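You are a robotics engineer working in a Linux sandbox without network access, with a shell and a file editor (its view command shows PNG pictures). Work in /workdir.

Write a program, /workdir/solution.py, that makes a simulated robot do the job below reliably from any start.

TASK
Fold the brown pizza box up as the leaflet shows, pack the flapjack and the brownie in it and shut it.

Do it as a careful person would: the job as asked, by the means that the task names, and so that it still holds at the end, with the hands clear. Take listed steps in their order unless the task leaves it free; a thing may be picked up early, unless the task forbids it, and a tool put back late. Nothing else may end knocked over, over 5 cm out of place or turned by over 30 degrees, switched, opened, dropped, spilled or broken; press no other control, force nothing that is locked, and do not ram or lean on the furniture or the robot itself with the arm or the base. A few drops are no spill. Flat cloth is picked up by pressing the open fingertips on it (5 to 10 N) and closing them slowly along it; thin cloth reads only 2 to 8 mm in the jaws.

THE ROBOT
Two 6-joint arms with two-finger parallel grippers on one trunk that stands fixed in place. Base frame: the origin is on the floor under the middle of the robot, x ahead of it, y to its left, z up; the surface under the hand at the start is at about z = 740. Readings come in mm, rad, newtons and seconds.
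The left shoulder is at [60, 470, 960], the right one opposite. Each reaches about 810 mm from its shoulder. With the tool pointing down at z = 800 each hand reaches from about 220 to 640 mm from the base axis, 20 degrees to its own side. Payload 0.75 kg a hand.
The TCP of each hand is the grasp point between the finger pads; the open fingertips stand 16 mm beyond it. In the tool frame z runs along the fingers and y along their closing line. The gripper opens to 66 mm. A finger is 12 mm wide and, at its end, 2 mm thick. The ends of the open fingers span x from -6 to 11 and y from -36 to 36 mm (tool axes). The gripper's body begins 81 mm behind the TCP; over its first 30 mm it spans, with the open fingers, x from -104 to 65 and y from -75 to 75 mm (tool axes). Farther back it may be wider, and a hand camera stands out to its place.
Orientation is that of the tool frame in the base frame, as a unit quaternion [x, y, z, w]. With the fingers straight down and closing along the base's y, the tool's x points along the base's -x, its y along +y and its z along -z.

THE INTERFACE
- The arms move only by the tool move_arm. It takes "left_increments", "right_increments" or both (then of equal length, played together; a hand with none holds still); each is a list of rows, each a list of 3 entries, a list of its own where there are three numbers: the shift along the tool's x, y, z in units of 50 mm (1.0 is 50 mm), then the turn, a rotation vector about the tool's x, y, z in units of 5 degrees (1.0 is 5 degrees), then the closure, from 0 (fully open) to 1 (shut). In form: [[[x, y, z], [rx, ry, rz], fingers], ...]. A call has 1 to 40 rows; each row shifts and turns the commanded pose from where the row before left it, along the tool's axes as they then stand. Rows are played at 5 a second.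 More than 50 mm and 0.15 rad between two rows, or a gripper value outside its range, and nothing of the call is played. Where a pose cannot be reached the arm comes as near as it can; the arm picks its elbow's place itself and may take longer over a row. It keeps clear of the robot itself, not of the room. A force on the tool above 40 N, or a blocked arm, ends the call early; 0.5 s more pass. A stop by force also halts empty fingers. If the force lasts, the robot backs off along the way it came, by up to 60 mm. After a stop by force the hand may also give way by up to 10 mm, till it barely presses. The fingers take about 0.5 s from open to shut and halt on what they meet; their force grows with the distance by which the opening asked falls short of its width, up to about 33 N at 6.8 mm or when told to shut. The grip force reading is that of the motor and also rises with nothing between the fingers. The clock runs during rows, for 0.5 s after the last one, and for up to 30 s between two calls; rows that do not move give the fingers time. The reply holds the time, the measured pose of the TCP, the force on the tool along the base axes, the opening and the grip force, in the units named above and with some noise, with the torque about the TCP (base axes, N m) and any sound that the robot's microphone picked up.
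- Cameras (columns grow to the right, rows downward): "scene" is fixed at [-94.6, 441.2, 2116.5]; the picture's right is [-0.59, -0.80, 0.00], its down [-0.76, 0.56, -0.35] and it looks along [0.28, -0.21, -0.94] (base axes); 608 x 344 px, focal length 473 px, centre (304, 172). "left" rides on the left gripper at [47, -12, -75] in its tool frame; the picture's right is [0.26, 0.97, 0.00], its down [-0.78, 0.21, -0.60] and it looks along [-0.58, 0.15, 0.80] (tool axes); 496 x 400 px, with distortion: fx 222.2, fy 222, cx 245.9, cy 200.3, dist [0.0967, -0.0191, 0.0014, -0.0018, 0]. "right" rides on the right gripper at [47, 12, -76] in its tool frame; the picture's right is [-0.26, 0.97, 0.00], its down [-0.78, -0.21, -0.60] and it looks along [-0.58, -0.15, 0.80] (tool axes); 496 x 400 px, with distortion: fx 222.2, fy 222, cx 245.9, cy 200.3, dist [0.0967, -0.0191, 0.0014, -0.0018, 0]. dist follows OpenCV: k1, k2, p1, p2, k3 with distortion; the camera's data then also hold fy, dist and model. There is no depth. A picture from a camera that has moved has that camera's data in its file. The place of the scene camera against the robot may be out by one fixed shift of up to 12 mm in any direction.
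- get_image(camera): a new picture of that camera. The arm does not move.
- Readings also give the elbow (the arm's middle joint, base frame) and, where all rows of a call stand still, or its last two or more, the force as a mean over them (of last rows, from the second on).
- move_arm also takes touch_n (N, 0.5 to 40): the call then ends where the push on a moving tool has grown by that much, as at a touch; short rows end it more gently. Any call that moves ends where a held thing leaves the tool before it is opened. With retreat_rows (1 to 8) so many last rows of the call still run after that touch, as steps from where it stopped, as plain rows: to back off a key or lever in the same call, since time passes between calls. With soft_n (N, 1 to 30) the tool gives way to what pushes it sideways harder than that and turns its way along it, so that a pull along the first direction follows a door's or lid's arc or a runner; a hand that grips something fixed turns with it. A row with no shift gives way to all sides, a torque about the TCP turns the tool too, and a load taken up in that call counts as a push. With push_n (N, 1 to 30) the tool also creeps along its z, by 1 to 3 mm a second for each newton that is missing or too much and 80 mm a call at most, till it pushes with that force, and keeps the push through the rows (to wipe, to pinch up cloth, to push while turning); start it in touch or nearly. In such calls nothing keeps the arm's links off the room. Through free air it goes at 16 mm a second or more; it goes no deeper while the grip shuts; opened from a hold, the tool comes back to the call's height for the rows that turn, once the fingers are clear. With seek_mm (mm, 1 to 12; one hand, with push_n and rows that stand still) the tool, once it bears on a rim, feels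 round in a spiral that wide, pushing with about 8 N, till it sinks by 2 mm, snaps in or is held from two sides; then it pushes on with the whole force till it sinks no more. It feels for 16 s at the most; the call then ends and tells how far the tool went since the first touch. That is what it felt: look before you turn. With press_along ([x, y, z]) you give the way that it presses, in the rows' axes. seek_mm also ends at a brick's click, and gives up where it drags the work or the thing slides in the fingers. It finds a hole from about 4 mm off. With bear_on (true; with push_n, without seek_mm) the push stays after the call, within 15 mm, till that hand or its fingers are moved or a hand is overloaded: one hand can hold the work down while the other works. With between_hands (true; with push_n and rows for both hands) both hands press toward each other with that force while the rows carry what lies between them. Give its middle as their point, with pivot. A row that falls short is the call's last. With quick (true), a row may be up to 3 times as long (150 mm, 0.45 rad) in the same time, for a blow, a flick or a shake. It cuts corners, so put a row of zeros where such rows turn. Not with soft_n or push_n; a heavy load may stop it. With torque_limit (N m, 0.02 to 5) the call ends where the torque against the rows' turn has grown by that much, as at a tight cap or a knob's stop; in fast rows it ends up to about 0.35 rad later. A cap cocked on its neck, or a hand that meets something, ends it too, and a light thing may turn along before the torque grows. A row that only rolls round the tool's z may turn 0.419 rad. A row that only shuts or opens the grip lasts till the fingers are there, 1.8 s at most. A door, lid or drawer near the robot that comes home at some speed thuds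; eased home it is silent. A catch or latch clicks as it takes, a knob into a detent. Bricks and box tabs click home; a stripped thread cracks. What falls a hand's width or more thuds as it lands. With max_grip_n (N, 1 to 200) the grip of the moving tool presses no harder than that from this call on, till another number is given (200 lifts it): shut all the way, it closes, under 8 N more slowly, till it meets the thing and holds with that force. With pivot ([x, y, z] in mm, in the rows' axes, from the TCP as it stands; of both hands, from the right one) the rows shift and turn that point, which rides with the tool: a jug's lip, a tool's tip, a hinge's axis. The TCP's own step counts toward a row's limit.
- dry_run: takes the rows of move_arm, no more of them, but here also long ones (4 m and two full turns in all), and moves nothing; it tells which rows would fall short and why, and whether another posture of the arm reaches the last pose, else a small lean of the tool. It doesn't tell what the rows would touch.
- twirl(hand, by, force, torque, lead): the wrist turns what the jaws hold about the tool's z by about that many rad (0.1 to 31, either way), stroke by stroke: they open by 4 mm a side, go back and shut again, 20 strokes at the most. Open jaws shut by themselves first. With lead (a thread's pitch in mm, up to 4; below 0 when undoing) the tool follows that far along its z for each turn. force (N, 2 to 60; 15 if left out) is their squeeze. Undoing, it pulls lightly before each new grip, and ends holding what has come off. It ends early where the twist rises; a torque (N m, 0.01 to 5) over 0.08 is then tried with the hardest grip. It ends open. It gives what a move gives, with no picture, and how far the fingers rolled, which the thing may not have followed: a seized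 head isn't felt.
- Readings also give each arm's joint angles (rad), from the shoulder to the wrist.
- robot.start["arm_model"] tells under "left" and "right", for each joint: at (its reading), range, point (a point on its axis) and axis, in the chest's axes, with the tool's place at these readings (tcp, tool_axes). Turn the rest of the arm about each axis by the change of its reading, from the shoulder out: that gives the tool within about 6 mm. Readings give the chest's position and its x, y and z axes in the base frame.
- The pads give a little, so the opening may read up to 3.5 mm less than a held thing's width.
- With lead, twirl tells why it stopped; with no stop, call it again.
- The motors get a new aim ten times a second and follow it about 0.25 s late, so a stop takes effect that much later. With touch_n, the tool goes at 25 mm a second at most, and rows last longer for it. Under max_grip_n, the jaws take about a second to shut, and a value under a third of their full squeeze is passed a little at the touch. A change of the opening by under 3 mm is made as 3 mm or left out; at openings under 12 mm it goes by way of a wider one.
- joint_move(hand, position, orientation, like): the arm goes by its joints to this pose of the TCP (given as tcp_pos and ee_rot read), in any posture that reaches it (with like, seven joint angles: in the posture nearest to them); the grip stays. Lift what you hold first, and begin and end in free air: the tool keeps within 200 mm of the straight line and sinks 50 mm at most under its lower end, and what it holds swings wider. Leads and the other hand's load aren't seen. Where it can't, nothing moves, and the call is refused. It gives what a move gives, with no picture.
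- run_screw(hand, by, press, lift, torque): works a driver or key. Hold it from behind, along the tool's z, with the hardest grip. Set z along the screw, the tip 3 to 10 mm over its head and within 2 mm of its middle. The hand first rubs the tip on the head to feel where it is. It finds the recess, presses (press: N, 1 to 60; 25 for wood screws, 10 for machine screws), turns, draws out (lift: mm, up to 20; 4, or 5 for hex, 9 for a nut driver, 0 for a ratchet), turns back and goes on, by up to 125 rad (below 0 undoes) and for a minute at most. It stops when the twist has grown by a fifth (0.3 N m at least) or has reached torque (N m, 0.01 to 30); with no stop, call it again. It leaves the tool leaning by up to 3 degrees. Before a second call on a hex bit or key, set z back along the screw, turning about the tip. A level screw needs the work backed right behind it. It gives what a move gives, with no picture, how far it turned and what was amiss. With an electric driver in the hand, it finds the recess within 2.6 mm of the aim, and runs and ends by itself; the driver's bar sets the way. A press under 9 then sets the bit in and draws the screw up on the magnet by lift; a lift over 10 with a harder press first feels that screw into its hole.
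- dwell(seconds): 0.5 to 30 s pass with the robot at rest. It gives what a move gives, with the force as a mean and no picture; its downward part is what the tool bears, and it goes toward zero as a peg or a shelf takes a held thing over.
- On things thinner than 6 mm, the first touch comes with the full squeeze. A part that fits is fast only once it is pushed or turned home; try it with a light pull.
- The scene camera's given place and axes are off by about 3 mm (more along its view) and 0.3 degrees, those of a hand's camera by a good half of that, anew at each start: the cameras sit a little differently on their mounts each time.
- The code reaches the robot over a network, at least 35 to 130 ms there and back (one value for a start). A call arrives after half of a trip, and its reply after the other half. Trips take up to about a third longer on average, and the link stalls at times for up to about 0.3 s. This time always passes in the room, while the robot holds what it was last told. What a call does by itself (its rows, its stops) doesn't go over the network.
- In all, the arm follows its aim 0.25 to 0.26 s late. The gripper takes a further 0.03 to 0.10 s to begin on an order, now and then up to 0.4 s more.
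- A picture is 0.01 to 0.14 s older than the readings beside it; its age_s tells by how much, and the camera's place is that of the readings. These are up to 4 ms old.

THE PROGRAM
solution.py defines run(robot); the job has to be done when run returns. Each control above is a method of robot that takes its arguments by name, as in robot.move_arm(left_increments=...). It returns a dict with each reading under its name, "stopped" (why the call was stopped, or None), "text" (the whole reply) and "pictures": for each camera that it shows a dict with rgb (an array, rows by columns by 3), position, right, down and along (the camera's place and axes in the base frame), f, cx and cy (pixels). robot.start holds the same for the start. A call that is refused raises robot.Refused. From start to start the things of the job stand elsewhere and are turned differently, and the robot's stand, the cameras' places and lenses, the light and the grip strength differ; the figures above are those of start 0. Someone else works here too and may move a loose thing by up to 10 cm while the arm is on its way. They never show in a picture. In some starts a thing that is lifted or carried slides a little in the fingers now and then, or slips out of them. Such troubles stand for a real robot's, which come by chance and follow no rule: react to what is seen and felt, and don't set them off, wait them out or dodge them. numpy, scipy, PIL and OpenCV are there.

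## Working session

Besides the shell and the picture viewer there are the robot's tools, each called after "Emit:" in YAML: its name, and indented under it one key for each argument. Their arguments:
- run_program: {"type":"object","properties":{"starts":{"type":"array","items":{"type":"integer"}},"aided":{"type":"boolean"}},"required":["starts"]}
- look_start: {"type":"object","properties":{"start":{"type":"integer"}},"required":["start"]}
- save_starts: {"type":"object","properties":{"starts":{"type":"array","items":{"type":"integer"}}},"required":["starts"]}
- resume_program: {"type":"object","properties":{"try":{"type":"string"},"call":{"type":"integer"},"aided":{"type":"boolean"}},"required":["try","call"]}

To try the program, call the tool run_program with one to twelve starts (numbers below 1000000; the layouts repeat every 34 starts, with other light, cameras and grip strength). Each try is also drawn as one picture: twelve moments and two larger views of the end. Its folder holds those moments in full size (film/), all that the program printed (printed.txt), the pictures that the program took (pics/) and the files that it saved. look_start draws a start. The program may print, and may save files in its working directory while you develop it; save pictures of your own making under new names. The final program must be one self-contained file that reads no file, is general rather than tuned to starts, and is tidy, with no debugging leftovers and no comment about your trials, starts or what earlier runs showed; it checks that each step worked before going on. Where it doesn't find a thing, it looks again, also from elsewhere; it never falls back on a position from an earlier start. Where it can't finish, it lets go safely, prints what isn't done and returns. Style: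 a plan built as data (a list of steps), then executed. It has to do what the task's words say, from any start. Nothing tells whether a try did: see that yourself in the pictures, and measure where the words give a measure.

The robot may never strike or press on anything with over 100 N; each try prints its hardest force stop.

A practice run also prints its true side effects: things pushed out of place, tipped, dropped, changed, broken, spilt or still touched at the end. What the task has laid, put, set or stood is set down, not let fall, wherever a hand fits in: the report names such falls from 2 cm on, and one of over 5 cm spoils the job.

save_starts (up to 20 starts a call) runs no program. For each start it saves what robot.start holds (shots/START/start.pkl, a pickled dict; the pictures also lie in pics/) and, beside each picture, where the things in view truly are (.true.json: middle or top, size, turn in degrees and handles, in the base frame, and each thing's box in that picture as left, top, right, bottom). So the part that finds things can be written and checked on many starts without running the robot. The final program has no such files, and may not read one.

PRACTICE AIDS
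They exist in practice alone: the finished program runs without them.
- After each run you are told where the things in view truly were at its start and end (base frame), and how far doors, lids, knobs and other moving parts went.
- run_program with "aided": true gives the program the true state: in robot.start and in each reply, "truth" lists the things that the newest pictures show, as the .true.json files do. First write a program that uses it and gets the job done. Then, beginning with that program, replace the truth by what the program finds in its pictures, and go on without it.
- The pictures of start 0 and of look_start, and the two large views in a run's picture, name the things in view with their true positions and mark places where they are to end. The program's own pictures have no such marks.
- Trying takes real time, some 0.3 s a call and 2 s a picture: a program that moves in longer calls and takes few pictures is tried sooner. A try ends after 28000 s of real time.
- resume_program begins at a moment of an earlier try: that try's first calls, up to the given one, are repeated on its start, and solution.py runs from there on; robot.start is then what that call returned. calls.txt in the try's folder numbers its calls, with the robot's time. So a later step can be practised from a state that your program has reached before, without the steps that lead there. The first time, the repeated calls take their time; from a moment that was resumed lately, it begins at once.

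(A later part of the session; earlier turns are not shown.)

```bash
cd /workdir; cat src/a_geometry.py src/b_arm.py src/c_box.py
```

```text
"""Fold the pizza box as its leaflet shows, pack the two bars in it and shut it.

Lengths are in mm, angles in degrees, forces in N. Poses are 4 x 4 matrices.
"""
import itertools
import re
from contextlib import suppress
from copy import copy
from dataclasses import dataclass, replace

import cv2
import numpy as np
from scipy import ndimage, optimize
from scipy.sparse import coo_matrix
from scipy.sparse.csgraph import dijkstra
from scipy.spatial import cKDTree
from scipy.spatial.distance import cdist
from scipy.spatial.transform import Rotation

TABLE = 740.0                          # height of the table top
PLATE_FRONT, PLATE_TOP, PLATE_END = 175.0, 850.0, 675.0      # the robot's mounting plate, with some room round it


class Trouble(Exception):
    """A step did not work."""


# ---------------------------------------------------------------- geometry

inv = np.linalg.inv
norm = np.linalg.norm


def sin(degrees):
    return np.sin(np.radians(degrees))


def cos(degrees):
    return np.cos(np.radians(degrees))


def atan(y, x):
    return np.degrees(np.arctan2(y, x))


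def acos(x):
    return np.degrees(np.arccos(np.clip(x, -1, 1)))


def wrap(degrees, period=360):
    return (degrees + period / 2) % period - period / 2


def unit(v):
    return v / (norm(v, axis=-1, keepdims=True) + 1e-12)


def shift(x=0.0, y=0.0, z=0.0):
    xyz = np.stack(np.broadcast_arrays(x, y, z), -1)
    m = np.tile(np.eye(4), xyz.shape[:-1] + (1, 1))
    m[..., :3, 3] = xyz
    return m


def turn(axis, degrees):
    i, j = {'x': (1, 2), 'y': (2, 0), 'z': (0, 1)}[axis]
    m = np.tile(np.eye(4), np.shape(degrees) + (1, 1))
    m[..., i, i] = m[..., j, j] = cos(degrees)
    m[..., j, i] = sin(degrees)
    m[..., i, j] = -m[..., j, i]
    return m


def frame(position, axes):
    m = shift(*position)
    m[:3, :3] = axes
    return m


def on_table(x, y, yaw):
    return shift(x, y, TABLE) @ turn('z', yaw)


def place_of(pose):
    """x, y and yaw of a pose that lies on the table."""
    return np.array([pose[0, 3], pose[1, 3], atan(pose[1, 0], pose[0, 0])])


def from_vector(v):
    """The pose given by a shift and a rotation vector."""
    return frame(v[:3], Rotation.from_rotvec(v[3:], degrees=True).as_matrix())


def to_vector(pose):
    return np.r_[pose[:3, 3], Rotation.from_matrix(pose[:3, :3]).as_rotvec(degrees=True)]


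def apply(pose, points):
    return points @ np.swapaxes(pose[..., :3, :3], -1, -2) + pose[..., None, :3, 3]


def between(a, b, mm, degrees):
    """Poses from just after a up to b, no farther apart than given."""
    v = to_vector(inv(a) @ b)
    count = int(np.ceil(max(norm(v[:3]) / mm, norm(v[3:]) / degrees, 1e-3)))
    return [a @ from_vector(v * k / count) for k in range(1, count + 1)]


def grid(*axes):
    return np.stack(np.meshgrid(*axes, indexing='ij'), -1).reshape(-1, len(axes)).astype(float)


def batches(array, size):
    return np.array_split(array, len(array) // size + 1)


def pointing(azimuth, tilt, roll=0.0):
    """Fingers lean toward the azimuth, away from straight down; at roll 0 the jaws close across that way."""
    return turn('z', azimuth) @ turn('y', 180 - tilt) @ turn('z', roll)


# ---------------------------------------------------------------- the arms

OPEN = 66.0
FULL_GRIP = 200
TIP = shift(5, 0, 16)                  # between the finger ends, from the TCP; all hand poses are of this point
AXES = 'zyyzyz'
LIMITS = np.array([[-120, -95, 15, -168, 27, -168], [120, 70, 168, 168, 119, 168]])  # the wrist stays bent one way
REACH = 601.0                          # shoulder to wrist
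STIFFNESS = 1.3                        # N for each mm that the fingers are off their aim, roughly
SAG = np.array([0, -.15, -.17, -.34, -.17, 0])        # degrees per N m of the arm's own weight
GIVE = np.array([.63, .26, .27, .57, .54, 2.9])       # degrees per N m of load
MOST_GIVE = 5.6                                       # with more, the arm counts as blocked
PLAY = np.array([.24, .04, .14, .19, .17, .34])       # degrees by which friction holds a joint back ...
PLAY_PER_WEIGHT = np.array([0, .09, .13, 0, 0, 0])    # ... and more per N m that it bears

# The hand as balls (x, y, z, radius). The fingers' y counts from their pads.
FINGER_BALLS = np.array([[0, 1, -6, 6], [-2, 3, -22, 10], [-5, 6, -45, 16], [-8, 10, -72, 22]], float)
FINGER_CORNERS = np.array([[6, -1, 1], [6, 4, 1], [-6, -1, 1], [19, 28, -55], [14, 45, -90], [-35, -1, -90],
                           [-35, 45, -90]], float)
BODY_BALLS = np.array([[x, y, -115, 27] for x in (-21, 3) for y in (-55, -19, 19, 55)]
                      + [[42, y, -107, 24] for y in (-10, 10)]
                      + [[-62, 0, -142, 36], [-98, 0, -142, 36]]
                      + [[-8, 0, z, 38] for z in (-160, -195, -228)], float)
FOREARM_BALLS = np.array([[0, 0, z, 36] for z in range(0, 290, 40)], float)
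UPPER_ARM_BALLS = 5


def hand_balls(gap):
    finger = FINGER_BALLS + [0, gap / 2, 0, 0]
    return np.vstack([finger, finger * [1, -1, 1, 1], BODY_BALLS])


UPPER_HAND = hand_balls(0)[:, 2] < -30
ARM = slice(len(UPPER_HAND), None)     # the balls of forearm and upper arm


def placed(pose, balls):
    centres = apply(pose, balls[..., :3])
    return np.concatenate([centres, np.broadcast_to(balls[..., 3:], centres.shape[:-1] + (1,))], -1)


def thinned(balls, cell):
    return balls[np.unique(np.round(balls[:, :3] / cell), axis=0, return_index=True)[1]]


def apart(a, b):
    """The gap between each of the balls a and the nearest of the balls b."""
    flat = a.reshape(-1, 4)
    gaps = [(cdist(some[:, :3], b[:, :3]) - b[:, 3]).min(1) for some in batches(flat, 2000)]
    return (np.concatenate(gaps) - flat[:, 3]).reshape(a.shape[:-1])


@dataclass
class Way:
    """A waypoint of one hand."""
    pose: np.ndarray
    gap: float = OPEN
    load: tuple = (0, 0, 0)            # the force that the fingers are to exert there
    pace: float = 20                   # mm a row
    rest: int = 0                      # rows to stand still there

    def within(self, pose):
        return replace(self, pose=pose @ self.pose, load=pose[:3, :3] @ self.load)


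class Arm:
    """Kinematics and compliance of one arm. Joint angles are true ones, and alike for both sides."""

    def __init__(self, name, start):
        self.name = name
        self.side = 1 if name == 'left' else -1
        model = start['arm_model'][name]
        point = np.array(model['point'])
        self.shoulder = point[1] + np.round(start['chest position'])
        upper = point[3] - point[1]
        self.upper, self.fore = norm(upper), norm(point[5] - point[3])
        self.bend = atan(norm(upper[:2]), upper[2]) - np.degrees(model['at'][1])
        self.hand = shift(z=norm(model['tcp'] - point[5])) @ TIP
        self.offset = np.zeros(6)      # true minus read joint angles
        self.seat = np.eye(4)          # takes the arm from where it should be mounted to where it is
        self.lean = np.zeros(6)        # the way that each joint last turned
        self.load = np.zeros(3)
        self.read(start)
        self.gap = OPEN if self.width > OPEN - 3 else self.width
        self.mount = inv(self.read_tip) @ camera_pose(start['pictures'][name])   # as the robot takes it to be
        self.camera = self.mount       # as it is found to be
        self.sync()

    def frames(self, q):
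        """The frames of the six joints and of the fingertips."""
        links = [shift(), shift(self.upper * sin(self.bend), 0, self.upper * cos(self.bend)),
                 shift(z=self.fore), shift(), shift(), self.hand]
        frames = [self.seat @ shift(*self.shoulder)]
        for j, link in enumerate(links):
            joint = frames.pop() @ turn(AXES[j], q[..., j])
            frames += [joint, joint @ link]
        return frames

    def forward(self, q):
        return self.frames(q)[-1]

    def solve(self, tip):
        """Joint angles for these poses, and how far inside the arm's range they lie (about in mm)."""
        wrist = inv(self.seat) @ tip @ inv(self.hand)
        w = wrist[..., :3, 3] - self.shoulder
        out, far = norm(w[..., :2], axis=-1), norm(w, axis=-1)
        azimuth, rise = atan(w[..., 1], w[..., 0]), atan(w[..., 2], out)
        excess = self.upper ** 2 - self.fore ** 2
        lift = 90 - self.bend - rise - acos((far ** 2 + excess) / (2 * self.upper * far))
        pitch = 90 - rise + acos((far ** 2 - excess) / (2 * self.fore * far))
        m = turn('y', -pitch) @ turn('z', -azimuth) @ wrist
        q = np.stack([azimuth, lift, pitch - lift, atan(m[..., 1, 2], m[..., 0, 2]),
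                      acos(m[..., 2, 2]), atan(m[..., 2, 1], -m[..., 2, 0])], -1)
        return q, np.minimum(self.slack(q), np.minimum(REACH - far, out - 170))

    @staticmethod
    def slack(q):
        housing = np.maximum(88 - q[..., 4], 125 - np.abs(q[..., 5]))   # it meets the forearm
        return 2 * np.minimum(np.minimum(q - LIMITS[0], LIMITS[1] - q).min(-1), housing)

    def balls(self, q, gap):
        """The hand, then forearm and upper arm, as balls."""
        frames = self.frames(q)
        upper = np.array([[0, 0, z, 45] for z in np.linspace(0, self.upper, UPPER_ARM_BALLS)])
        return np.concatenate([placed(frames[-1], hand_balls(gap)), placed(frames[2], FOREARM_BALLS),
                               placed(frames[1], upper)], -2)

    def read(self, reply):
        axes = Rotation.from_quat(reply[self.name + '_ee_rot']).as_matrix()
        self.read_tip = frame(reply[self.name + '_tcp_pos'], axes) @ TIP
        self.q = self.solve(self.seat @ self.read_tip)[0] + self.offset
        self.tip = self.forward(self.q)
        self.width, self.force = reply[self.name + '_grip_width'], np.array(reply[self.name + '_wrist_force'])

    @property
    def holds_bar(self):
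        return self.gap == 0 and 42 < self.width < 57

    def sync(self):
        """Take the place that the unloaded arm has got to as the one that it was sent to."""
        self.goal, self.load = self.q, np.zeros(3)
        self.sent = self.command(self.q, lean=self.lean)

    def command(self, q, load=(0, 0, 0), lean=0):
        """The TCP pose to ask for, so that the soft joints come to rest at q under that load."""
        frames = self.frames(q)
        at = np.array([f[:3, 3] for f in frames])
        axes = np.array([f[:3, 'xyz'.index(a)] for f, a in zip(frames, AXES)])

        def torque(point, force, joints):
            return (np.cross(point - at[:6], force) * axes).sum(1) * (np.arange(6) < joints) / 1000

        weight = (torque((at[1] + at[2]) / 2, [0, 0, -7.8], 2) + torque((at[2] + at[3]) / 2, [0, 0, -7.8], 4)
                  + torque(apply(frames[6], np.array([[-5, 0, -136]]))[0], [0, 0, -8.8], 6))
        give = GIVE * torque(at[6], load, 6)
        give /= max(1, abs(give).max() / MOST_GIVE)
        ahead = SAG * weight + give + lean * (PLAY + PLAY_PER_WEIGHT * abs(weight))
        return inv(self.seat) @ self.forward(q - self.offset + ahead) @ inv(TIP)

    def aim(self, q):
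        """The TCP pose and the opening to ask for, with q as the next goal."""
        self.lean = np.clip(self.lean + (q - self.goal) / .11, -1, 1)
        self.goal = q
        return self.command(q, self.load, self.lean), self.gap

    def aims(self, ways):
        """The aims that lead through the waypoints on straight lines."""
        aims = []
        for way in ways:
            poses = between(self.forward(self.goal), way.pose, way.pace, 6)
            loads = np.linspace(self.load, way.load, len(poses) + 1)[1:]
            self.gap = way.gap
            for pose, self.load in zip(poses, loads):
                q, slack = self.solve(pose)
                if slack < -10 or abs(q - self.goal).max() > 40:
                    raise Trouble(f'the {self.name} hand cannot reach')
                aims.append(self.aim(q))
            aims += aims[-1:] * way.rest
        return aims

    def brace(self, load, count):
        """So many aims by which the hand stays where it is and comes to exert that force."""
        aims = []
        for self.load in np.linspace(self.load, load, count + 1)[1:]:
            aims.append(self.aim(self.goal))
        return aims

    def rows(self, pose, gap, count):
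        """So many rows for move_arm that lead from the last aim to this one."""
        whole, rows = to_vector(inv(self.sent) @ pose), []
        for k in range(count):
            step = to_vector(inv(from_vector(whole * k / count)) @ from_vector(whole * (k + 1) / count))
            rows.append([(step[:3] / 50).tolist(), (step[3:] / 5).tolist(), float(1 - gap / OPEN)])
        self.sent = pose
        return rows

    def swing(self, a, b):
        """Joint angles on the straight way in joint space from just after a up to b."""
        tips = self.forward(np.linspace(a, b, 9))[:, :3, 3]
        count = max(norm(np.diff(tips, axis=0), axis=1).max() * 8 / 44, norm(b - a) / 8.5, 1)
        return np.linspace(a, b, int(np.ceil(count)) + 1)[1:]


def camera_pose(picture):
    return frame(picture['position'], Rotation.from_matrix(
        np.array([picture['right'], picture['down'], picture['along']]).T).as_matrix())


# ---------------------------------------------------------------- the things
# Box frame: origin under the middle of the base, x to the right side wall, y toward the lid.

CARD = 3.0
PARKING = 6.0                          # what it costs to lay a bar aside, where a move of the box costs about 3


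@dataclass
class Panel:
    outline: np.ndarray                # on the flat blank
    parent: str = ''
    hinge: tuple = (0, 0, 0)           # a point of the crease, and the way from the panel across it

    @property
    def crease(self):
        """A frame on the table under the crease, its x pointing away from the panel."""
        return shift(*self.hinge[:2]) @ turn('z', self.hinge[2])


def both_sides(half):
    return np.array(half + [(-x, y) for x, y in reversed(half)], float)


def blank_panels():
    panels = {
        'base': Panel(both_sides([(86.5, -91.5), (86.5, 91.5)])),
        'front wall': Panel(both_sides([(88, -148.5), (88, -91.5)]), 'base', (0, -91.5, 90)),
        'wall top': Panel(both_sides([(84.2, -155.4), (84.2, -148.5)]), 'front wall', (0, -148.5, 90)),
        'inner wall': Panel(both_sides([(34, -211.5), (35, -214.5), (63, -214.5), (64, -211.5), (81.4, -211.5),
                                        (84.2, -155.4)]), 'wall top', (0, -155.4, 90)),
        'back wall': Panel(both_sides([(88, 91.5), (88, 148.5)]), 'base', (0, 91.5, -90)),
        'lid': Panel(both_sides([(83.5, 148.5), (83.5, 322)]), 'back wall', (0, 148.5, -90)),
        'flap': Panel(both_sides([(78.3, 322), (66.4, 372)]), 'lid', (0, 322, -90)),
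    }
    wall = np.array([(86.5, -88.3), (144.2, -88.3), (144.2, 88.3), (86.5, 88.3)])
    ear = np.array([(89, 88.3), (142.4, 88.3), (142.4, 126.5), (132.5, 148.2), (89, 148.2)])
    wing = np.array([(82, 154), (92, 156.7), (104, 164.3), (115.5, 178.5), (124, 192.5), (132, 209.5), (132, 296.5),
                     (82, 316.3)])
    for side, u in (('right', 1), ('left', -1)):
        panels[f'{side} wall'] = Panel(wall * [u, 1], 'base', (86.5 * u, 0, 90 + 90 * u))
        panels[f'{side} wing'] = Panel(wing * [u, 1], 'lid', (82 * u, 250, 90 + 90 * u))
        for end, v in (('back', 1), ('front', -1)):
            panels[f'{side} {end} ear'] = Panel(ear * [u, v], f'{side} wall', (86.5 * u, 88.3 * v, -90 * v))
    return panels


def rim(outline, spacing, inset=0.0):
    """Points along an outline, and the way outward at each."""
    ahead = np.roll(outline, -1, 0)
    sense = np.sign((outline[:, 0] * ahead[:, 1] - outline[:, 1] * ahead[:, 0]).sum())
    points, normals = [], []
    for a, b in zip(outline, ahead):
        length, along = norm(b - a), unit(b - a)
        if length > 3 * inset:
            for s in np.linspace(inset, length - inset, int((length - 2 * inset) / spacing + 1.5)):
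                points.append(a + along * s)
                normals.append(sense * np.array([along[1], -along[0]]))
    return np.array(points), np.array(normals)


def with_column(points, value):
    return np.c_[points, np.broadcast_to(value, len(points))]


class Shape:
    """Flat panels joined by creases. Its state is x, y, yaw and one angle for each panel."""

    def __init__(self, panels, thickness):
        self.panels, self.thickness, self.names = panels, thickness, list(panels)
        self.pivots = [p.crease @ shift(z=thickness / 2) for p in panels.values()]
        rims = [rim(p.outline, 5, 3) for p in panels.values()]
        self.rim, self.normal = np.vstack([r[0] for r in rims]), np.vstack([r[1] for r in rims])
        self.owner = np.concatenate([np.full(len(r[0]), k) for k, r in enumerate(rims)])
        self.border = [rim(p.outline, 20)[0] for p in panels.values()]

    def parts(self, state):
        """For each panel, the pose that takes it from the flat blank to its place."""
        poses = {'': on_table(state[..., 0], state[..., 1], state[..., 2])}
        for k, ((name, panel), pivot) in enumerate(zip(self.panels.items(), self.pivots)):
            poses[name] = poses[panel.parent] @ pivot @ turn('y', state[..., 3 + k]) @ inv(pivot)
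        return np.stack([poses[name] for name in self.names], -3)

    def state(self, angles, place=(0, 0, 0)):
        return np.r_[place, [angles.get(name, 0.0) for name in self.names]]

    def outlines(self, state):
        """For each panel, points round its underside where it is now."""
        return [apply(part, with_column(border, 0)) for part, border in zip(self.parts(state), self.border)]

    def balls(self, state, without=()):
        points = []
        for name, pose, border in zip(self.names, self.parts(state), self.border):
            middle = border.mean(0)
            for scale in (1, .65, .3) if np.ptp(border, axis=0).min() > 100 else (1,):
                if name not in without:
                    points.append(apply(pose, with_column(middle + scale * (border - middle), self.thickness / 2)))
        return with_column(np.vstack(points), self.thickness / 2)


BOX = Shape(blank_panels(), CARD)
BAR = Shape({'bar': Panel(both_sides([(26, -62.5), (26, 62.5)]))}, 16.0)
BAR_BALLS = BAR.balls(BAR.state({})) - [0, 0, TABLE, 0]
CARRIED_BALLS = np.vstack([BAR_BALLS, BAR_BALLS - abs(BAR_BALLS[:, 1:2]) * [0, 0, .25, 0]])     # an end may droop
# Weights for the logarithms of red, green and blue, over the table's, and a constant: 1 on that bar, 0 on card.
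TINTS = {'flapjack': (-7.5, 14.4, -6.9, -.7), 'brownie': (5.7, -9.1, 3.4, 0)}


class Thing:
    """What is believed about one thing: its state and the covariance of that."""

    def __init__(self, shape, place):
        self.shape, self.state = shape, shape.state({}, place)
        self.cov = np.eye(len(self.state)) * 1e-6

    @property
    def pose(self):
        return on_table(*self.state[:3])

    @property
    def angles(self):
        return dict(zip(self.shape.names, self.state[3:]))

    def expect(self, index, value, spread):
        self.state[index] = value
        self.cov[index], self.cov[:, index] = 0, 0
        self.cov[index, index] = np.square(spread)

    def expect_place(self, place, mm, degrees):
        self.expect([0, 1, 2], place, [mm, mm, degrees])

    def expect_angles(self, angles, spread):
        for name, angle in angles.items():
            self.expect(3 + self.shape.names.index(name), angle, spread)

    def roughly(self, mm, degrees, fold_degrees=0):
        """The same belief, but less sure of the place and of the creases that are folded."""
        belief = Thing(self.shape, self.state[:3])
        belief.expect_place(self.state[:3], mm, degrees)
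        belief.expect_angles({name: angle for name, angle in self.angles.items() if abs(angle) > 3}, fold_degrees)
        return belief

    def balls(self):
        return self.shape.balls(self.state)


class Bar(Thing):
    def __init__(self, name):
        super().__init__(BAR, (400, 0, 0))
        self.name = name
        self.lost = True               # it may lie elsewhere
        self.height = 0.0              # of what it lies on
        self.parking = PARKING
        self.handed_on = False         # it has been laid down for the other arm to take

    @property
    def pose(self):
        return shift(z=self.height) @ super().pose
```

```bash
cd /workdir; cat src/e_rig.py src/f_roles.py
```

```text
# ---------------------------------------------------------------- the room and moving about in it


class Room:
    """Where everything is."""

    def __init__(self, shoulders):
        self.shoulders = np.array(shoulders)
        self.leaflet = None            # a frame at the middle of its lower edge, x toward the wall
        self.box, self.bars = None, []
        self.cut_off = [np.zeros(3)]   # places on the table to which no way was found

    def clearance(self, balls, low=False):
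        """The gap between each ball and the robot's mount, the leaflet and the wall. Low ones pass under the plate."""
        x, y, z, r = np.moveaxis(balls, -1, 0)
        aside = np.hypot(x - self.shoulders[0, 0], abs(y) - abs(self.shoulders[0, 1]))
        plate = np.max([x - PLATE_FRONT, z - PLATE_TOP, abs(y) - PLATE_END], 0)
        gap = np.minimum(plate, np.maximum(aside - 95, z - self.shoulders[0, 2] - 50))
        gap = np.where(low, np.hypot(x, y) - PLATE_FRONT, gap)
        if self.leaflet is None:
            return np.minimum(gap, z - TABLE - LEAFLET_HEIGHT - 10) - r
        deep, along, high = np.moveaxis(apply(inv(self.leaflet), balls[..., :3]), -1, 0)
        board = np.maximum(high * sin(LEAFLET_LEAN) - deep * cos(LEAFLET_LEAN),
                           np.maximum(abs(along) - LEAFLET_WIDTH / 2, high - LEAFLET_HEIGHT))
        return np.minimum(gap, np.minimum(board - 10, TABLE_BACK - deep)) - r

    def support(self, points):
        """How far inside the table's edges these points lie."""
        deep, along, _ = np.moveaxis(apply(inv(self.leaflet), points), -1, 0)
        return np.minimum(np.minimum(deep - TABLE_FRONT, TABLE_BACK - deep), TABLE_END - abs(along))

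    def put(self, bar, place):
        """Note where a bar lies, and whether that is on the card."""
        bar.expect_place(place, 4, 2)
        flat = [outline[:, :2].astype(np.float32) for outline in BOX.outlines(self.box.state)
                if outline[:, 2].max() < TABLE + 12]
        points = apply(bar.pose, with_column(.8 * BAR.border[0], 0))[:, :2]
        bar.height = CARD * any(cv2.pointPolygonTest(outline, point, False) > 0 for outline in flat for point in points)

    def loose_balls(self, but=None):
        things = [thing for thing in [self.box] + self.bars if thing not in (None, but)]
        return np.vstack([[0, 0, 0, 0]] + [thing.balls() for thing in things])


def search_way(start, target, clear):
    """Postures from start to target with clear ways between them, found by growing branches from both ends; or None."""
    random, trees = np.random.default_rng(0), ([[start]], [[target]])
    for k in range(1200):
        own, other = trees[k % 2], trees[1 - k % 2]
        aim = np.clip((start + target) / 2 + random.normal(size=6) * [30, 30, 35, 50, 25, 70], *LIMITS)
        branch = min(own, key=lambda branch: norm(branch[-1] - aim))
        new = branch[-1] + 25 * unit(aim - branch[-1])
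        if clear(branch[-1], new):
            own.append(branch + [new])
            near = min(other, key=lambda branch: norm(branch[-1] - new))
            if clear(new, near[-1]):
                rest = (own[-1] + near[::-1])[::1 - k % 2 * 2]
                stops = [rest.pop(0)]
                while rest:
                    farthest = next((n for n in range(len(rest) - 1, 0, -1) if clear(stops[-1], rest[n])), 0)
                    stops, rest = stops + [rest[farthest]], rest[farthest + 1:]
                return stops
    return None


class Rig:
    """Both arms, their cameras and the room."""

    def __init__(self, robot):
        self.robot = robot
        self.arms = [Arm(name, robot.start) for name in ('left', 'right')]
        self.room = Room([arm.shoulder for arm in self.arms])
        self.heard, self.doubts = '', []

    def other(self, arm):
        return self.arms[arm is self.arms[0]]

    def take(self, reply):
        for arm in self.arms:
            arm.read(reply)
            if reply['stopped']:
                arm.sent = arm.command(arm.q)      # a stop leaves the arm held where it is
        self.heard += ''.join(line for line in reply['text'].splitlines() if line.startswith('heard'))
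        return reply['stopped']

    def play(self, aims, **options):
        """Lead the arms through their lists of aims, together. Where fingers only lose touch, they carry on."""
        count, done, stops = max(map(len, aims.values())), 0, 0
        aims = {arm: own + [arm.aim(arm.goal)] * (count - len(own)) for arm, own in aims.items()}
        while done < count:
            rows, served = {arm.name + '_increments': [] for arm in aims}, []
            while done < count:
                parts = max(len(between(arm.sent, own[done][0], 48, 8.3)) for arm, own in aims.items())
                if len(served) + parts > 40:
                    break
                for arm, own in aims.items():
                    rows[arm.name + '_increments'] += arm.rows(*own[done], parts)
                served, done = served + [done] * parts, done + 1
            carrying = any(arm.holds_bar for arm in aims)
            stopped = self.take(self.robot.move_arm(**rows, **options))
            if stopped:
                if 'held thing left' not in stopped or carrying or stops > 5:
                    raise Trouble(stopped)
                row = re.search(r'row (\d+)', stopped)
                done, stops = served[min(int(row[1]), len(served)) - 1 if row else -1], stops + 1

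    def go(self, arm, ways, within=np.eye(4), **options):
        self.play({arm: arm.aims([way.within(within) for way in ways])}, **options)

    def wait(self, seconds):
        self.take(self.robot.dwell(seconds=seconds))

    def look(self, arm=None):
        name = arm.name if arm else 'scene'
        view = View(self.robot.get_image(camera=name)['pictures'][name], arm)
        for other in self.arms:
            if other is not arm:
                view.hide_balls(other.balls(other.q, other.width))
        return view

    def room_for(self, arm, q, gap, bar=None, grip=None):
        """How near the arm, and the bar that it holds in that grip, come to anything at each of these postures."""
        balls, other, caught = arm.balls(q, gap), self.other(arm), np.inf
        if bar:
            carried = arm.forward(q) @ inv(grip)
            balls = np.concatenate([placed(carried, CARRIED_BALLS), balls], -2)
            caught = np.maximum(self.room.support(carried[:, :3, 3]) - 25, 0)      # by the table, should it slip
        near = np.minimum(caught, apart(balls, other.balls(other.q, other.gap)).min(-1) - 10)
        outer = balls[..., :-UPPER_ARM_BALLS, :]
        things = np.minimum(apart(outer, self.room.loose_balls(bar)), outer[..., 2] - outer[..., 3] - TABLE)
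        return np.minimum(near, np.minimum(things, self.room.clearance(outer)).min(-1))

    def route(self, arm, start, target, gap, *load):
        """A clear way in joint space from one posture to another, or None."""
        def rising(q, by):
            """Postures that lead straight up from one."""
            heights = np.linspace(0, by, int(by / 70) + 2)[1:]
            ups, spare = arm.solve(shift(z=heights) @ arm.forward(q))
            return [up if able else q - [0, h / 12, 0, 0, 0, 0] for up, able, h in zip(ups, spare > 0, heights)]

        def through(stops):
            return np.vstack([arm.swing(a, b) for a, b in zip(stops, stops[1:])])

        def clear(*stops):
            path = through(stops)
            near_ends = (at_ends + cdist(path, [start, target]) / 2).min(1)
            needed = np.maximum(min(margin, *at_ends), np.minimum(near_ends, 6))
            return arm.slack(path).min() > slack and (self.room_for(arm, path, gap, *load) >= needed).all()

        at_ends = self.room_for(arm, np.array([start, target]), gap, *load) - 3
        slack = min(0, arm.slack(start), arm.slack(target)) - 6
        home = self.home(arm)
        middles = [rising((start + target) / 2, height)[-1:] for height in (25, 60, 140)]
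        overhead = [np.r_[q[0], home[1:5], q[5]] for q in (start, target)]
        options = [[], *middles] + [rising(start, h) + rising(target, h)[::-1] for h in (50, 120)]
        options += [rising(start, up) + vias + rising(target, down)[::-1] for up, down in grid(*[(10, 80, 200)] * 2)
                    for vias in (middles[-1], [home], overhead)]
        for margin, vias in itertools.product((20, 10), options):
            if clear(start, *vias, target):
                return through([start, *vias, target])
        stops = search_way(start, target, clear)
        if stops or min(norm(start - home), norm(target - home)) < 10:
            return stops and through(stops)
        legs = [self.route(arm, *ends, gap, *load) for ends in ((start, home), (home, target))]
        return None if any(leg is None for leg in legs) else np.vstack(legs)

    def travel(self, arm, target, gap=None, *load):
        """Bring a hand through free air to a posture."""
        arm.gap = arm.gap if gap is None else gap
        path = self.route(arm, arm.goal, target, arm.gap, *load)
        if path is None:
            raise Trouble(f'no clear way for the {arm.name} hand')
        self.play({arm: [arm.aim(q) for q in path]})
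        arm.sync()

    def travel_to(self, arm, pose, gap=None, *load):
        q, slack = arm.solve(pose)
        if slack < -10:
            raise Trouble(f'the {arm.name} hand cannot reach')
        self.travel(arm, q, gap, *load)

    @staticmethod
    def home(arm):
        return np.array([-10 * arm.side, -25, 95, 0, 85, 0])

    def go_home(self, arm):
        if abs(arm.goal - self.home(arm)).max() > 5:
            self.travel(arm, self.home(arm))

    def withdraw(self):
        """Let go, draw the fingers back the way they point, and take both arms home."""
        arms = sorted(self.arms, key=lambda arm: -arm.tip[2, 3])
        busy = [arm for arm in arms if self.room_for(arm, arm.q[None], arm.width)[0] < 15 or arm.width > arm.gap + 1]
        for arm in arms:
            arm.goal, arm.load = arm.q, np.zeros(3)
        for arm in busy:
            arm.gap = OPEN if arm.width > 6 else 24 * (arm.width > 1)
        if busy:
            self.play({arm: [arm.aim(arm.goal)] * 3 for arm in busy}, max_grip_n=FULL_GRIP)
        for arm in busy:
            for back in (shift(z=25) @ arm.tip @ shift(z=-65), shift(z=70) @ arm.tip, arm.tip @ shift(z=-40)):
                if arm.solve(back)[1] > -8:
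                    self.go(arm, [Way(back, arm.gap, pace=12)])
                    break
        for arm in arms:
            self.go_home(arm)

    def recover(self):
        """Withdraw, and try again if something stops a hand on its way."""
        for _ in range(3):
            with suppress(Trouble):
                return self.withdraw()
        raise Trouble('the hands are not free')

    def confirm(self, arm, thing):
        """Correct a thing's place by what the hand's camera shows, till a picture needs no correction.

        A view that has raised a doubt before, about a place where the thing was then found after all, is a poor one.
        """
        first = thing.state[:3].copy()
        for _ in range(3):
            belief, view = thing.roughly(4, 1.5, 6), self.look(arm)
            view = view.of_bar(thing, self.room.box) if thing.shape is BAR else view
            fit = fit_outline(view, thing.shape, belief.state, belief.cov, TIGHT, NARROW)
            if fit.due < 20:
                return
            if fit.share < .45 or norm((fit.state[:3] - first)[:2]) > 16:
                break
            thing.expect_place(fit.state[:3], 2, 1)
            if norm(fit.state[:2] - belief.state[:2]) < 2.5:
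                return
        thing.expect_place(first, 4, 2)
        doubt = np.r_[first, arm.q / 2]
        if all(norm(doubt - earlier) > 8 for earlier in self.doubts):
            self.doubts.append(doubt)
            raise Trouble('a thing is not where it was')

    def look_over(self, target, aside=(0, 0), height=340):
        """A view of the target from as nearly above it, or above a point beside it, as a hand can get."""
        options = []
        for arm in self.arms:
            q = self.viewpoints(arm, target, [height, height + 70], [0, 10, 20, 32, 45])
            off = norm((arm.forward(q) @ arm.camera)[:, :2, 3] - target[:2] - aside, axis=1)
            options += zip(off + norm(q - arm.goal, axis=1) / 3, itertools.repeat(arm), q)
        if not options:
            raise Trouble('no place to look from')
        _, arm, q = min(options, key=lambda option: option[0])
        self.go_home(self.other(arm))
        self.travel(arm, q, OPEN)
        view = self.look(arm)
        self.go_home(arm)
        return view

    def viewpoints(self, arm, target, distances, tilts):
        """Free postures in which the hand's camera has the target in view, clear of the fingers."""
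        azimuth, tilt, roll, distance = grid(range(0, 360, 30), tilts, range(0, 360, 30), distances).T
        cameras = shift(*target) @ pointing(azimuth, tilt, roll) @ shift(z=-distance) @ turn('x', -14)
        q, slack = arm.solve(cameras @ inv(arm.camera))
        q = q[slack > 10]
        return q[self.room_for(arm, q, OPEN) > 25] if len(q) else q


# ---------------------------------------------------------------- sharing a step out between the hands

ENOUGH = 25.0                          # room to spare beyond this counts no more
UP = np.array([0, 0, 1.])


@dataclass
class Role:
    """One manner in which a hand can do its part of a step: named beats, each a list of waypoints."""
    beats: dict                        # in the box's frame
    cost: float = 0
    pick: tuple = ()                   # poses in the base frame by which the hand first takes a bar


class Part:
    """All roles for one part of a step in which the hand keeps clear of the box."""

    def __init__(self, roles, course, touched):
        roles = list(roles)
        ways = [list(itertools.chain(*role.beats.values())) for role in roles]
        poses = np.array([[way.pose for way in row] for row in ways])
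        loads = np.array([[way.load for way in row] for row in ways], float)
        beats = [beat for beat, own in roles[0].beats.items() for _ in own]
        self.keys = [0]                # the waypoints at which it is checked that nothing is in the way
        for k in range(1, len(beats)):
            if beats[k] not in beats[k + 1:] or norm(to_vector(inv(poses[0, self.keys[-1]]) @ poses[0, k])) > 30:
                self.keys.append(k)
        self.beats = [beats[k] for k in self.keys]
        self.presses = (loads[0, self.keys, 2] < 0) & (poses[0, self.keys, 2, 3] < 15)
        balls = placed(poses[:, self.keys], np.array([hand_balls(ways[0][k].gap) for k in self.keys]))
        room = np.minimum(apart(balls, raised_balls(course, touched)).min((1, 2)) + (6 if touched else -3),
                          (balls @ [0, 0, 1, -1])[..., UPPER_HAND].min((1, 2)))
        poses[..., :3, 3] += loads / STIFFNESS
        fit = room > 0
        self.roles = list(itertools.compress(roles, fit))
        self.poses, self.loads, self.balls = poses[fit], loads[fit], balls[fit]
        self.room, self.costs = np.minimum(2 * room[fit], ENOUGH), np.array([role.cost for role in self.roles])

    def fitness(self, arm, room, pose):
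        """For each role, its key postures and how much the arm has to spare in it with the box at that pose."""
        poses = pose @ self.poses
        q, slack = arm.solve(poses)
        supported = room.support(apply(pose, self.balls[:, self.presses, 0, :3])).min(1, initial=np.inf) - 12
        levers = poses[..., :3, 3] - arm.shoulder
        swerve = GIVE[0] * abs(np.cross(levers, self.loads @ pose[:3, :3].T)[..., 2]).max(1) / 1000
        strength = 1 / (1 + (swerve / MOST_GIVE) ** 8)         # an arm is weak across the way that it reaches
        spare = np.min([slack.min(1), self.room, supported], 0)
        spare = np.minimum(spare, 4 + (spare - 4) * strength)
        spare[abs(np.diff(q, axis=1)).max((1, 2)) > 120] = -1
        able = spare > 0
        if able.any():
            near = room.clearance(placed(pose, self.balls[able].reshape(-1, 4))).reshape(able.sum(), -1)
            spare[able] = np.minimum(spare[able], near.min(1))
        return q[:, self.keys], spare

    def moments(self, other, order):
        """Pairs of own and other keys: the one hand moves while the other stands where it last stopped."""
        own, theirs = ([order.index(beat) for beat in part.beats] for part in (self, other))
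        return ([(i, np.searchsorted(theirs, t) - 1) for i, t in enumerate(own) if theirs[0] < t < theirs[-1]]
                + [(np.searchsorted(own, t) - 1, j) for j, t in enumerate(theirs) if own[0] < t < own[-1]])


@dataclass
class Cast:
    """Which arm takes the leading role, and the roles of the other arm."""
    spare: float
    arm: Arm
    roles: list


class Casting:
    """Finds the best cast of a step for any place of the box."""

    def __init__(self, rig, step, angles, now=True):
        self.rig = rig
        leading, *helping = step.parts(angles)
        course = [angles | change for change in step.course]
        self.lead = Part(leading, course, step.touched)
        self.helps = [Part(roles, course[:min(stages, default=None)], touched) for roles, touched, *stages in helping]
        self.moments = [self.lead.moments(part, step.order) for part in self.helps]
        self.between = [np.min([[apart(part.balls[:, j], balls[i]).min(1) for balls in self.lead.balls]
                                for i, j in moments], 0) - 10 for part, moments in zip(self.helps, self.moments)]
        low = self.lead.balls.reshape(-1, 4)
        self.floor = np.vstack([low[low[:, 2] - low[:, 3] < BAR.thickness + 4], floor_balls(course)])
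        self.raised = thinned(raised_balls(course), 16)
        picks = np.array([role.pick * now for role in self.lead.roles]).reshape(len(self.lead.roles), -1, 4, 4)
        self.picking = placed(picks, hand_balls(OPEN)).reshape(len(picks), -1, 4)
        room = rig.room.clearance(self.picking).min(1, initial=ENOUGH)
        self.reach = {arm: np.minimum(arm.solve(picks)[1].min(1, initial=ENOUGH), room) for arm in rig.arms}

    def best(self, place):
        pose, room, best = on_table(*place), self.rig.room, Cast(0, None, [])
        for arm in self.rig.arms:
            q, spare = self.lead.fitness(arm, room, pose)
            spare = np.minimum(spare, self.reach[arm]) - self.lead.costs
            if spare.max() <= best.spare:
                continue
            helps = [part.fitness(self.rig.other(arm), room, pose) for part in self.helps]
            for k in np.argsort(-spare)[:8]:
                if spare[k] <= best.spare:
                    break
                chosen = [self.partner(n, arm, k, q[k], *fit, best.spare) for n, fit in enumerate(helps)]
                picking = 2 * apart(self.picking[k], placed(pose, self.raised)).min(initial=ENOUGH)
                total = min([spare[k], picking] + [score for score, _ in chosen])
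                if total > best.spare:
                    best = Cast(total, arm, [self.lead.roles[k]] + [role for _, role in chosen])
        return best

    def partner(self, n, arm, k, lead_q, q, spare, least):
        """The role for a helping part that goes best with the leading role k, and its score."""
        part, other, best = self.helps[n], self.rig.other(arm), (least, None)
        own, theirs = np.array(self.moments[n]).T
        bound = np.minimum(spare, self.between[n][k]) - part.costs
        tries = [j for j in np.argsort(-bound)[:12] if bound[j] > least]
        if tries:
            lead = arm.balls(lead_q[own], OPEN)
            for j, balls in zip(tries, other.balls(q[tries][:, theirs], 0)):
                if bound[j] > best[0]:
                    near = min(min(apart(a[ARM], b).min(), apart(b[ARM], a).min()) for a, b in zip(lead, balls))
                    best = max(best, (min(bound[j], near - 15), part.roles[j]), key=lambda pair: pair[0])
        return best


def raised_balls(course, without=()):
    """Balls along the panels that stand up at some time, in the box's frame."""
    balls = np.vstack([BOX.balls(BOX.state(angles), without) for angles in course]) - [0, 0, TABLE, 0]
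    return np.vstack([balls[balls[:, 2] > 12], [0, 0, -1e3, 0]])


def floor_balls(course):
    """Balls along the panels that come as low as a bar's top at some time, in the box's frame."""
    balls = np.vstack([BOX.balls(BOX.state(angles)) for angles in course]) - [0, 0, TABLE, 0]
    return balls[balls[:, 2] < BAR.thickness + 8]


class Hand:
    """An arm at work in a role."""

    def __init__(self, rig, arm, role):
        self.rig, self.arm, self.role = rig, arm, role
        self.frame = rig.room.box.pose

    def come(self, beat, look=True):
        """Go to where the beat begins and take a fresh look at the box from there."""
        box, first = self.rig.room.box, self.role.beats[beat][0]
        self.rig.travel_to(self.arm, box.pose @ first.pose, first.gap)
        if look:
            self.rig.confirm(self.arm, box)
        self.frame = box.pose

    def play(self, beat, braced_by=None):
        self.follow(self.role.beats[beat], braced_by)

    def follow(self, ways, braced_by=None):
        """A hand that holds the box meanwhile leans against the push."""
        aims = {hand.arm: [] for hand in (self, braced_by) if hand}
        for way in ways:
            own = self.arm.aims([way.within(self.frame)])
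            aims[self.arm] += own
            if braced_by:
                holder, against = braced_by.arm, -.7 * self.arm.load[:2]
                aims[holder] += holder.brace(np.r_[against / max(1, norm(against) / 12), holder.load[2]], len(own))
        self.rig.play(aims)

    @property
    def lag(self):
        """From where the fingers were meant to be to where they are, in the box's axes."""
        return self.frame[:3, :3].T @ (self.arm.tip - self.arm.forward(self.arm.goal))[:3, 3]

    def feel(self, beat, direction, braced_by=None):
        """Play a beat that ends against something, and shift the role to where that was met."""
        self.play(beat, braced_by)
        off = self.lag @ direction
        self.frame = self.frame @ shift(*off * direction)
        return off

    def hold_down(self, force, look=True):
        """Press on the box till the arm's own reading shows about that force."""
        self.come('hold', look)
        self.feel('hold', UP)
        way = self.role.beats['hold'][-1]
        for _ in range(3):
            missing = force - self.arm.force[2]
            if abs(missing) > 2:
                way = replace(way, load=way.load - .7 * missing * UP, rest=2)
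                self.follow([way])
```

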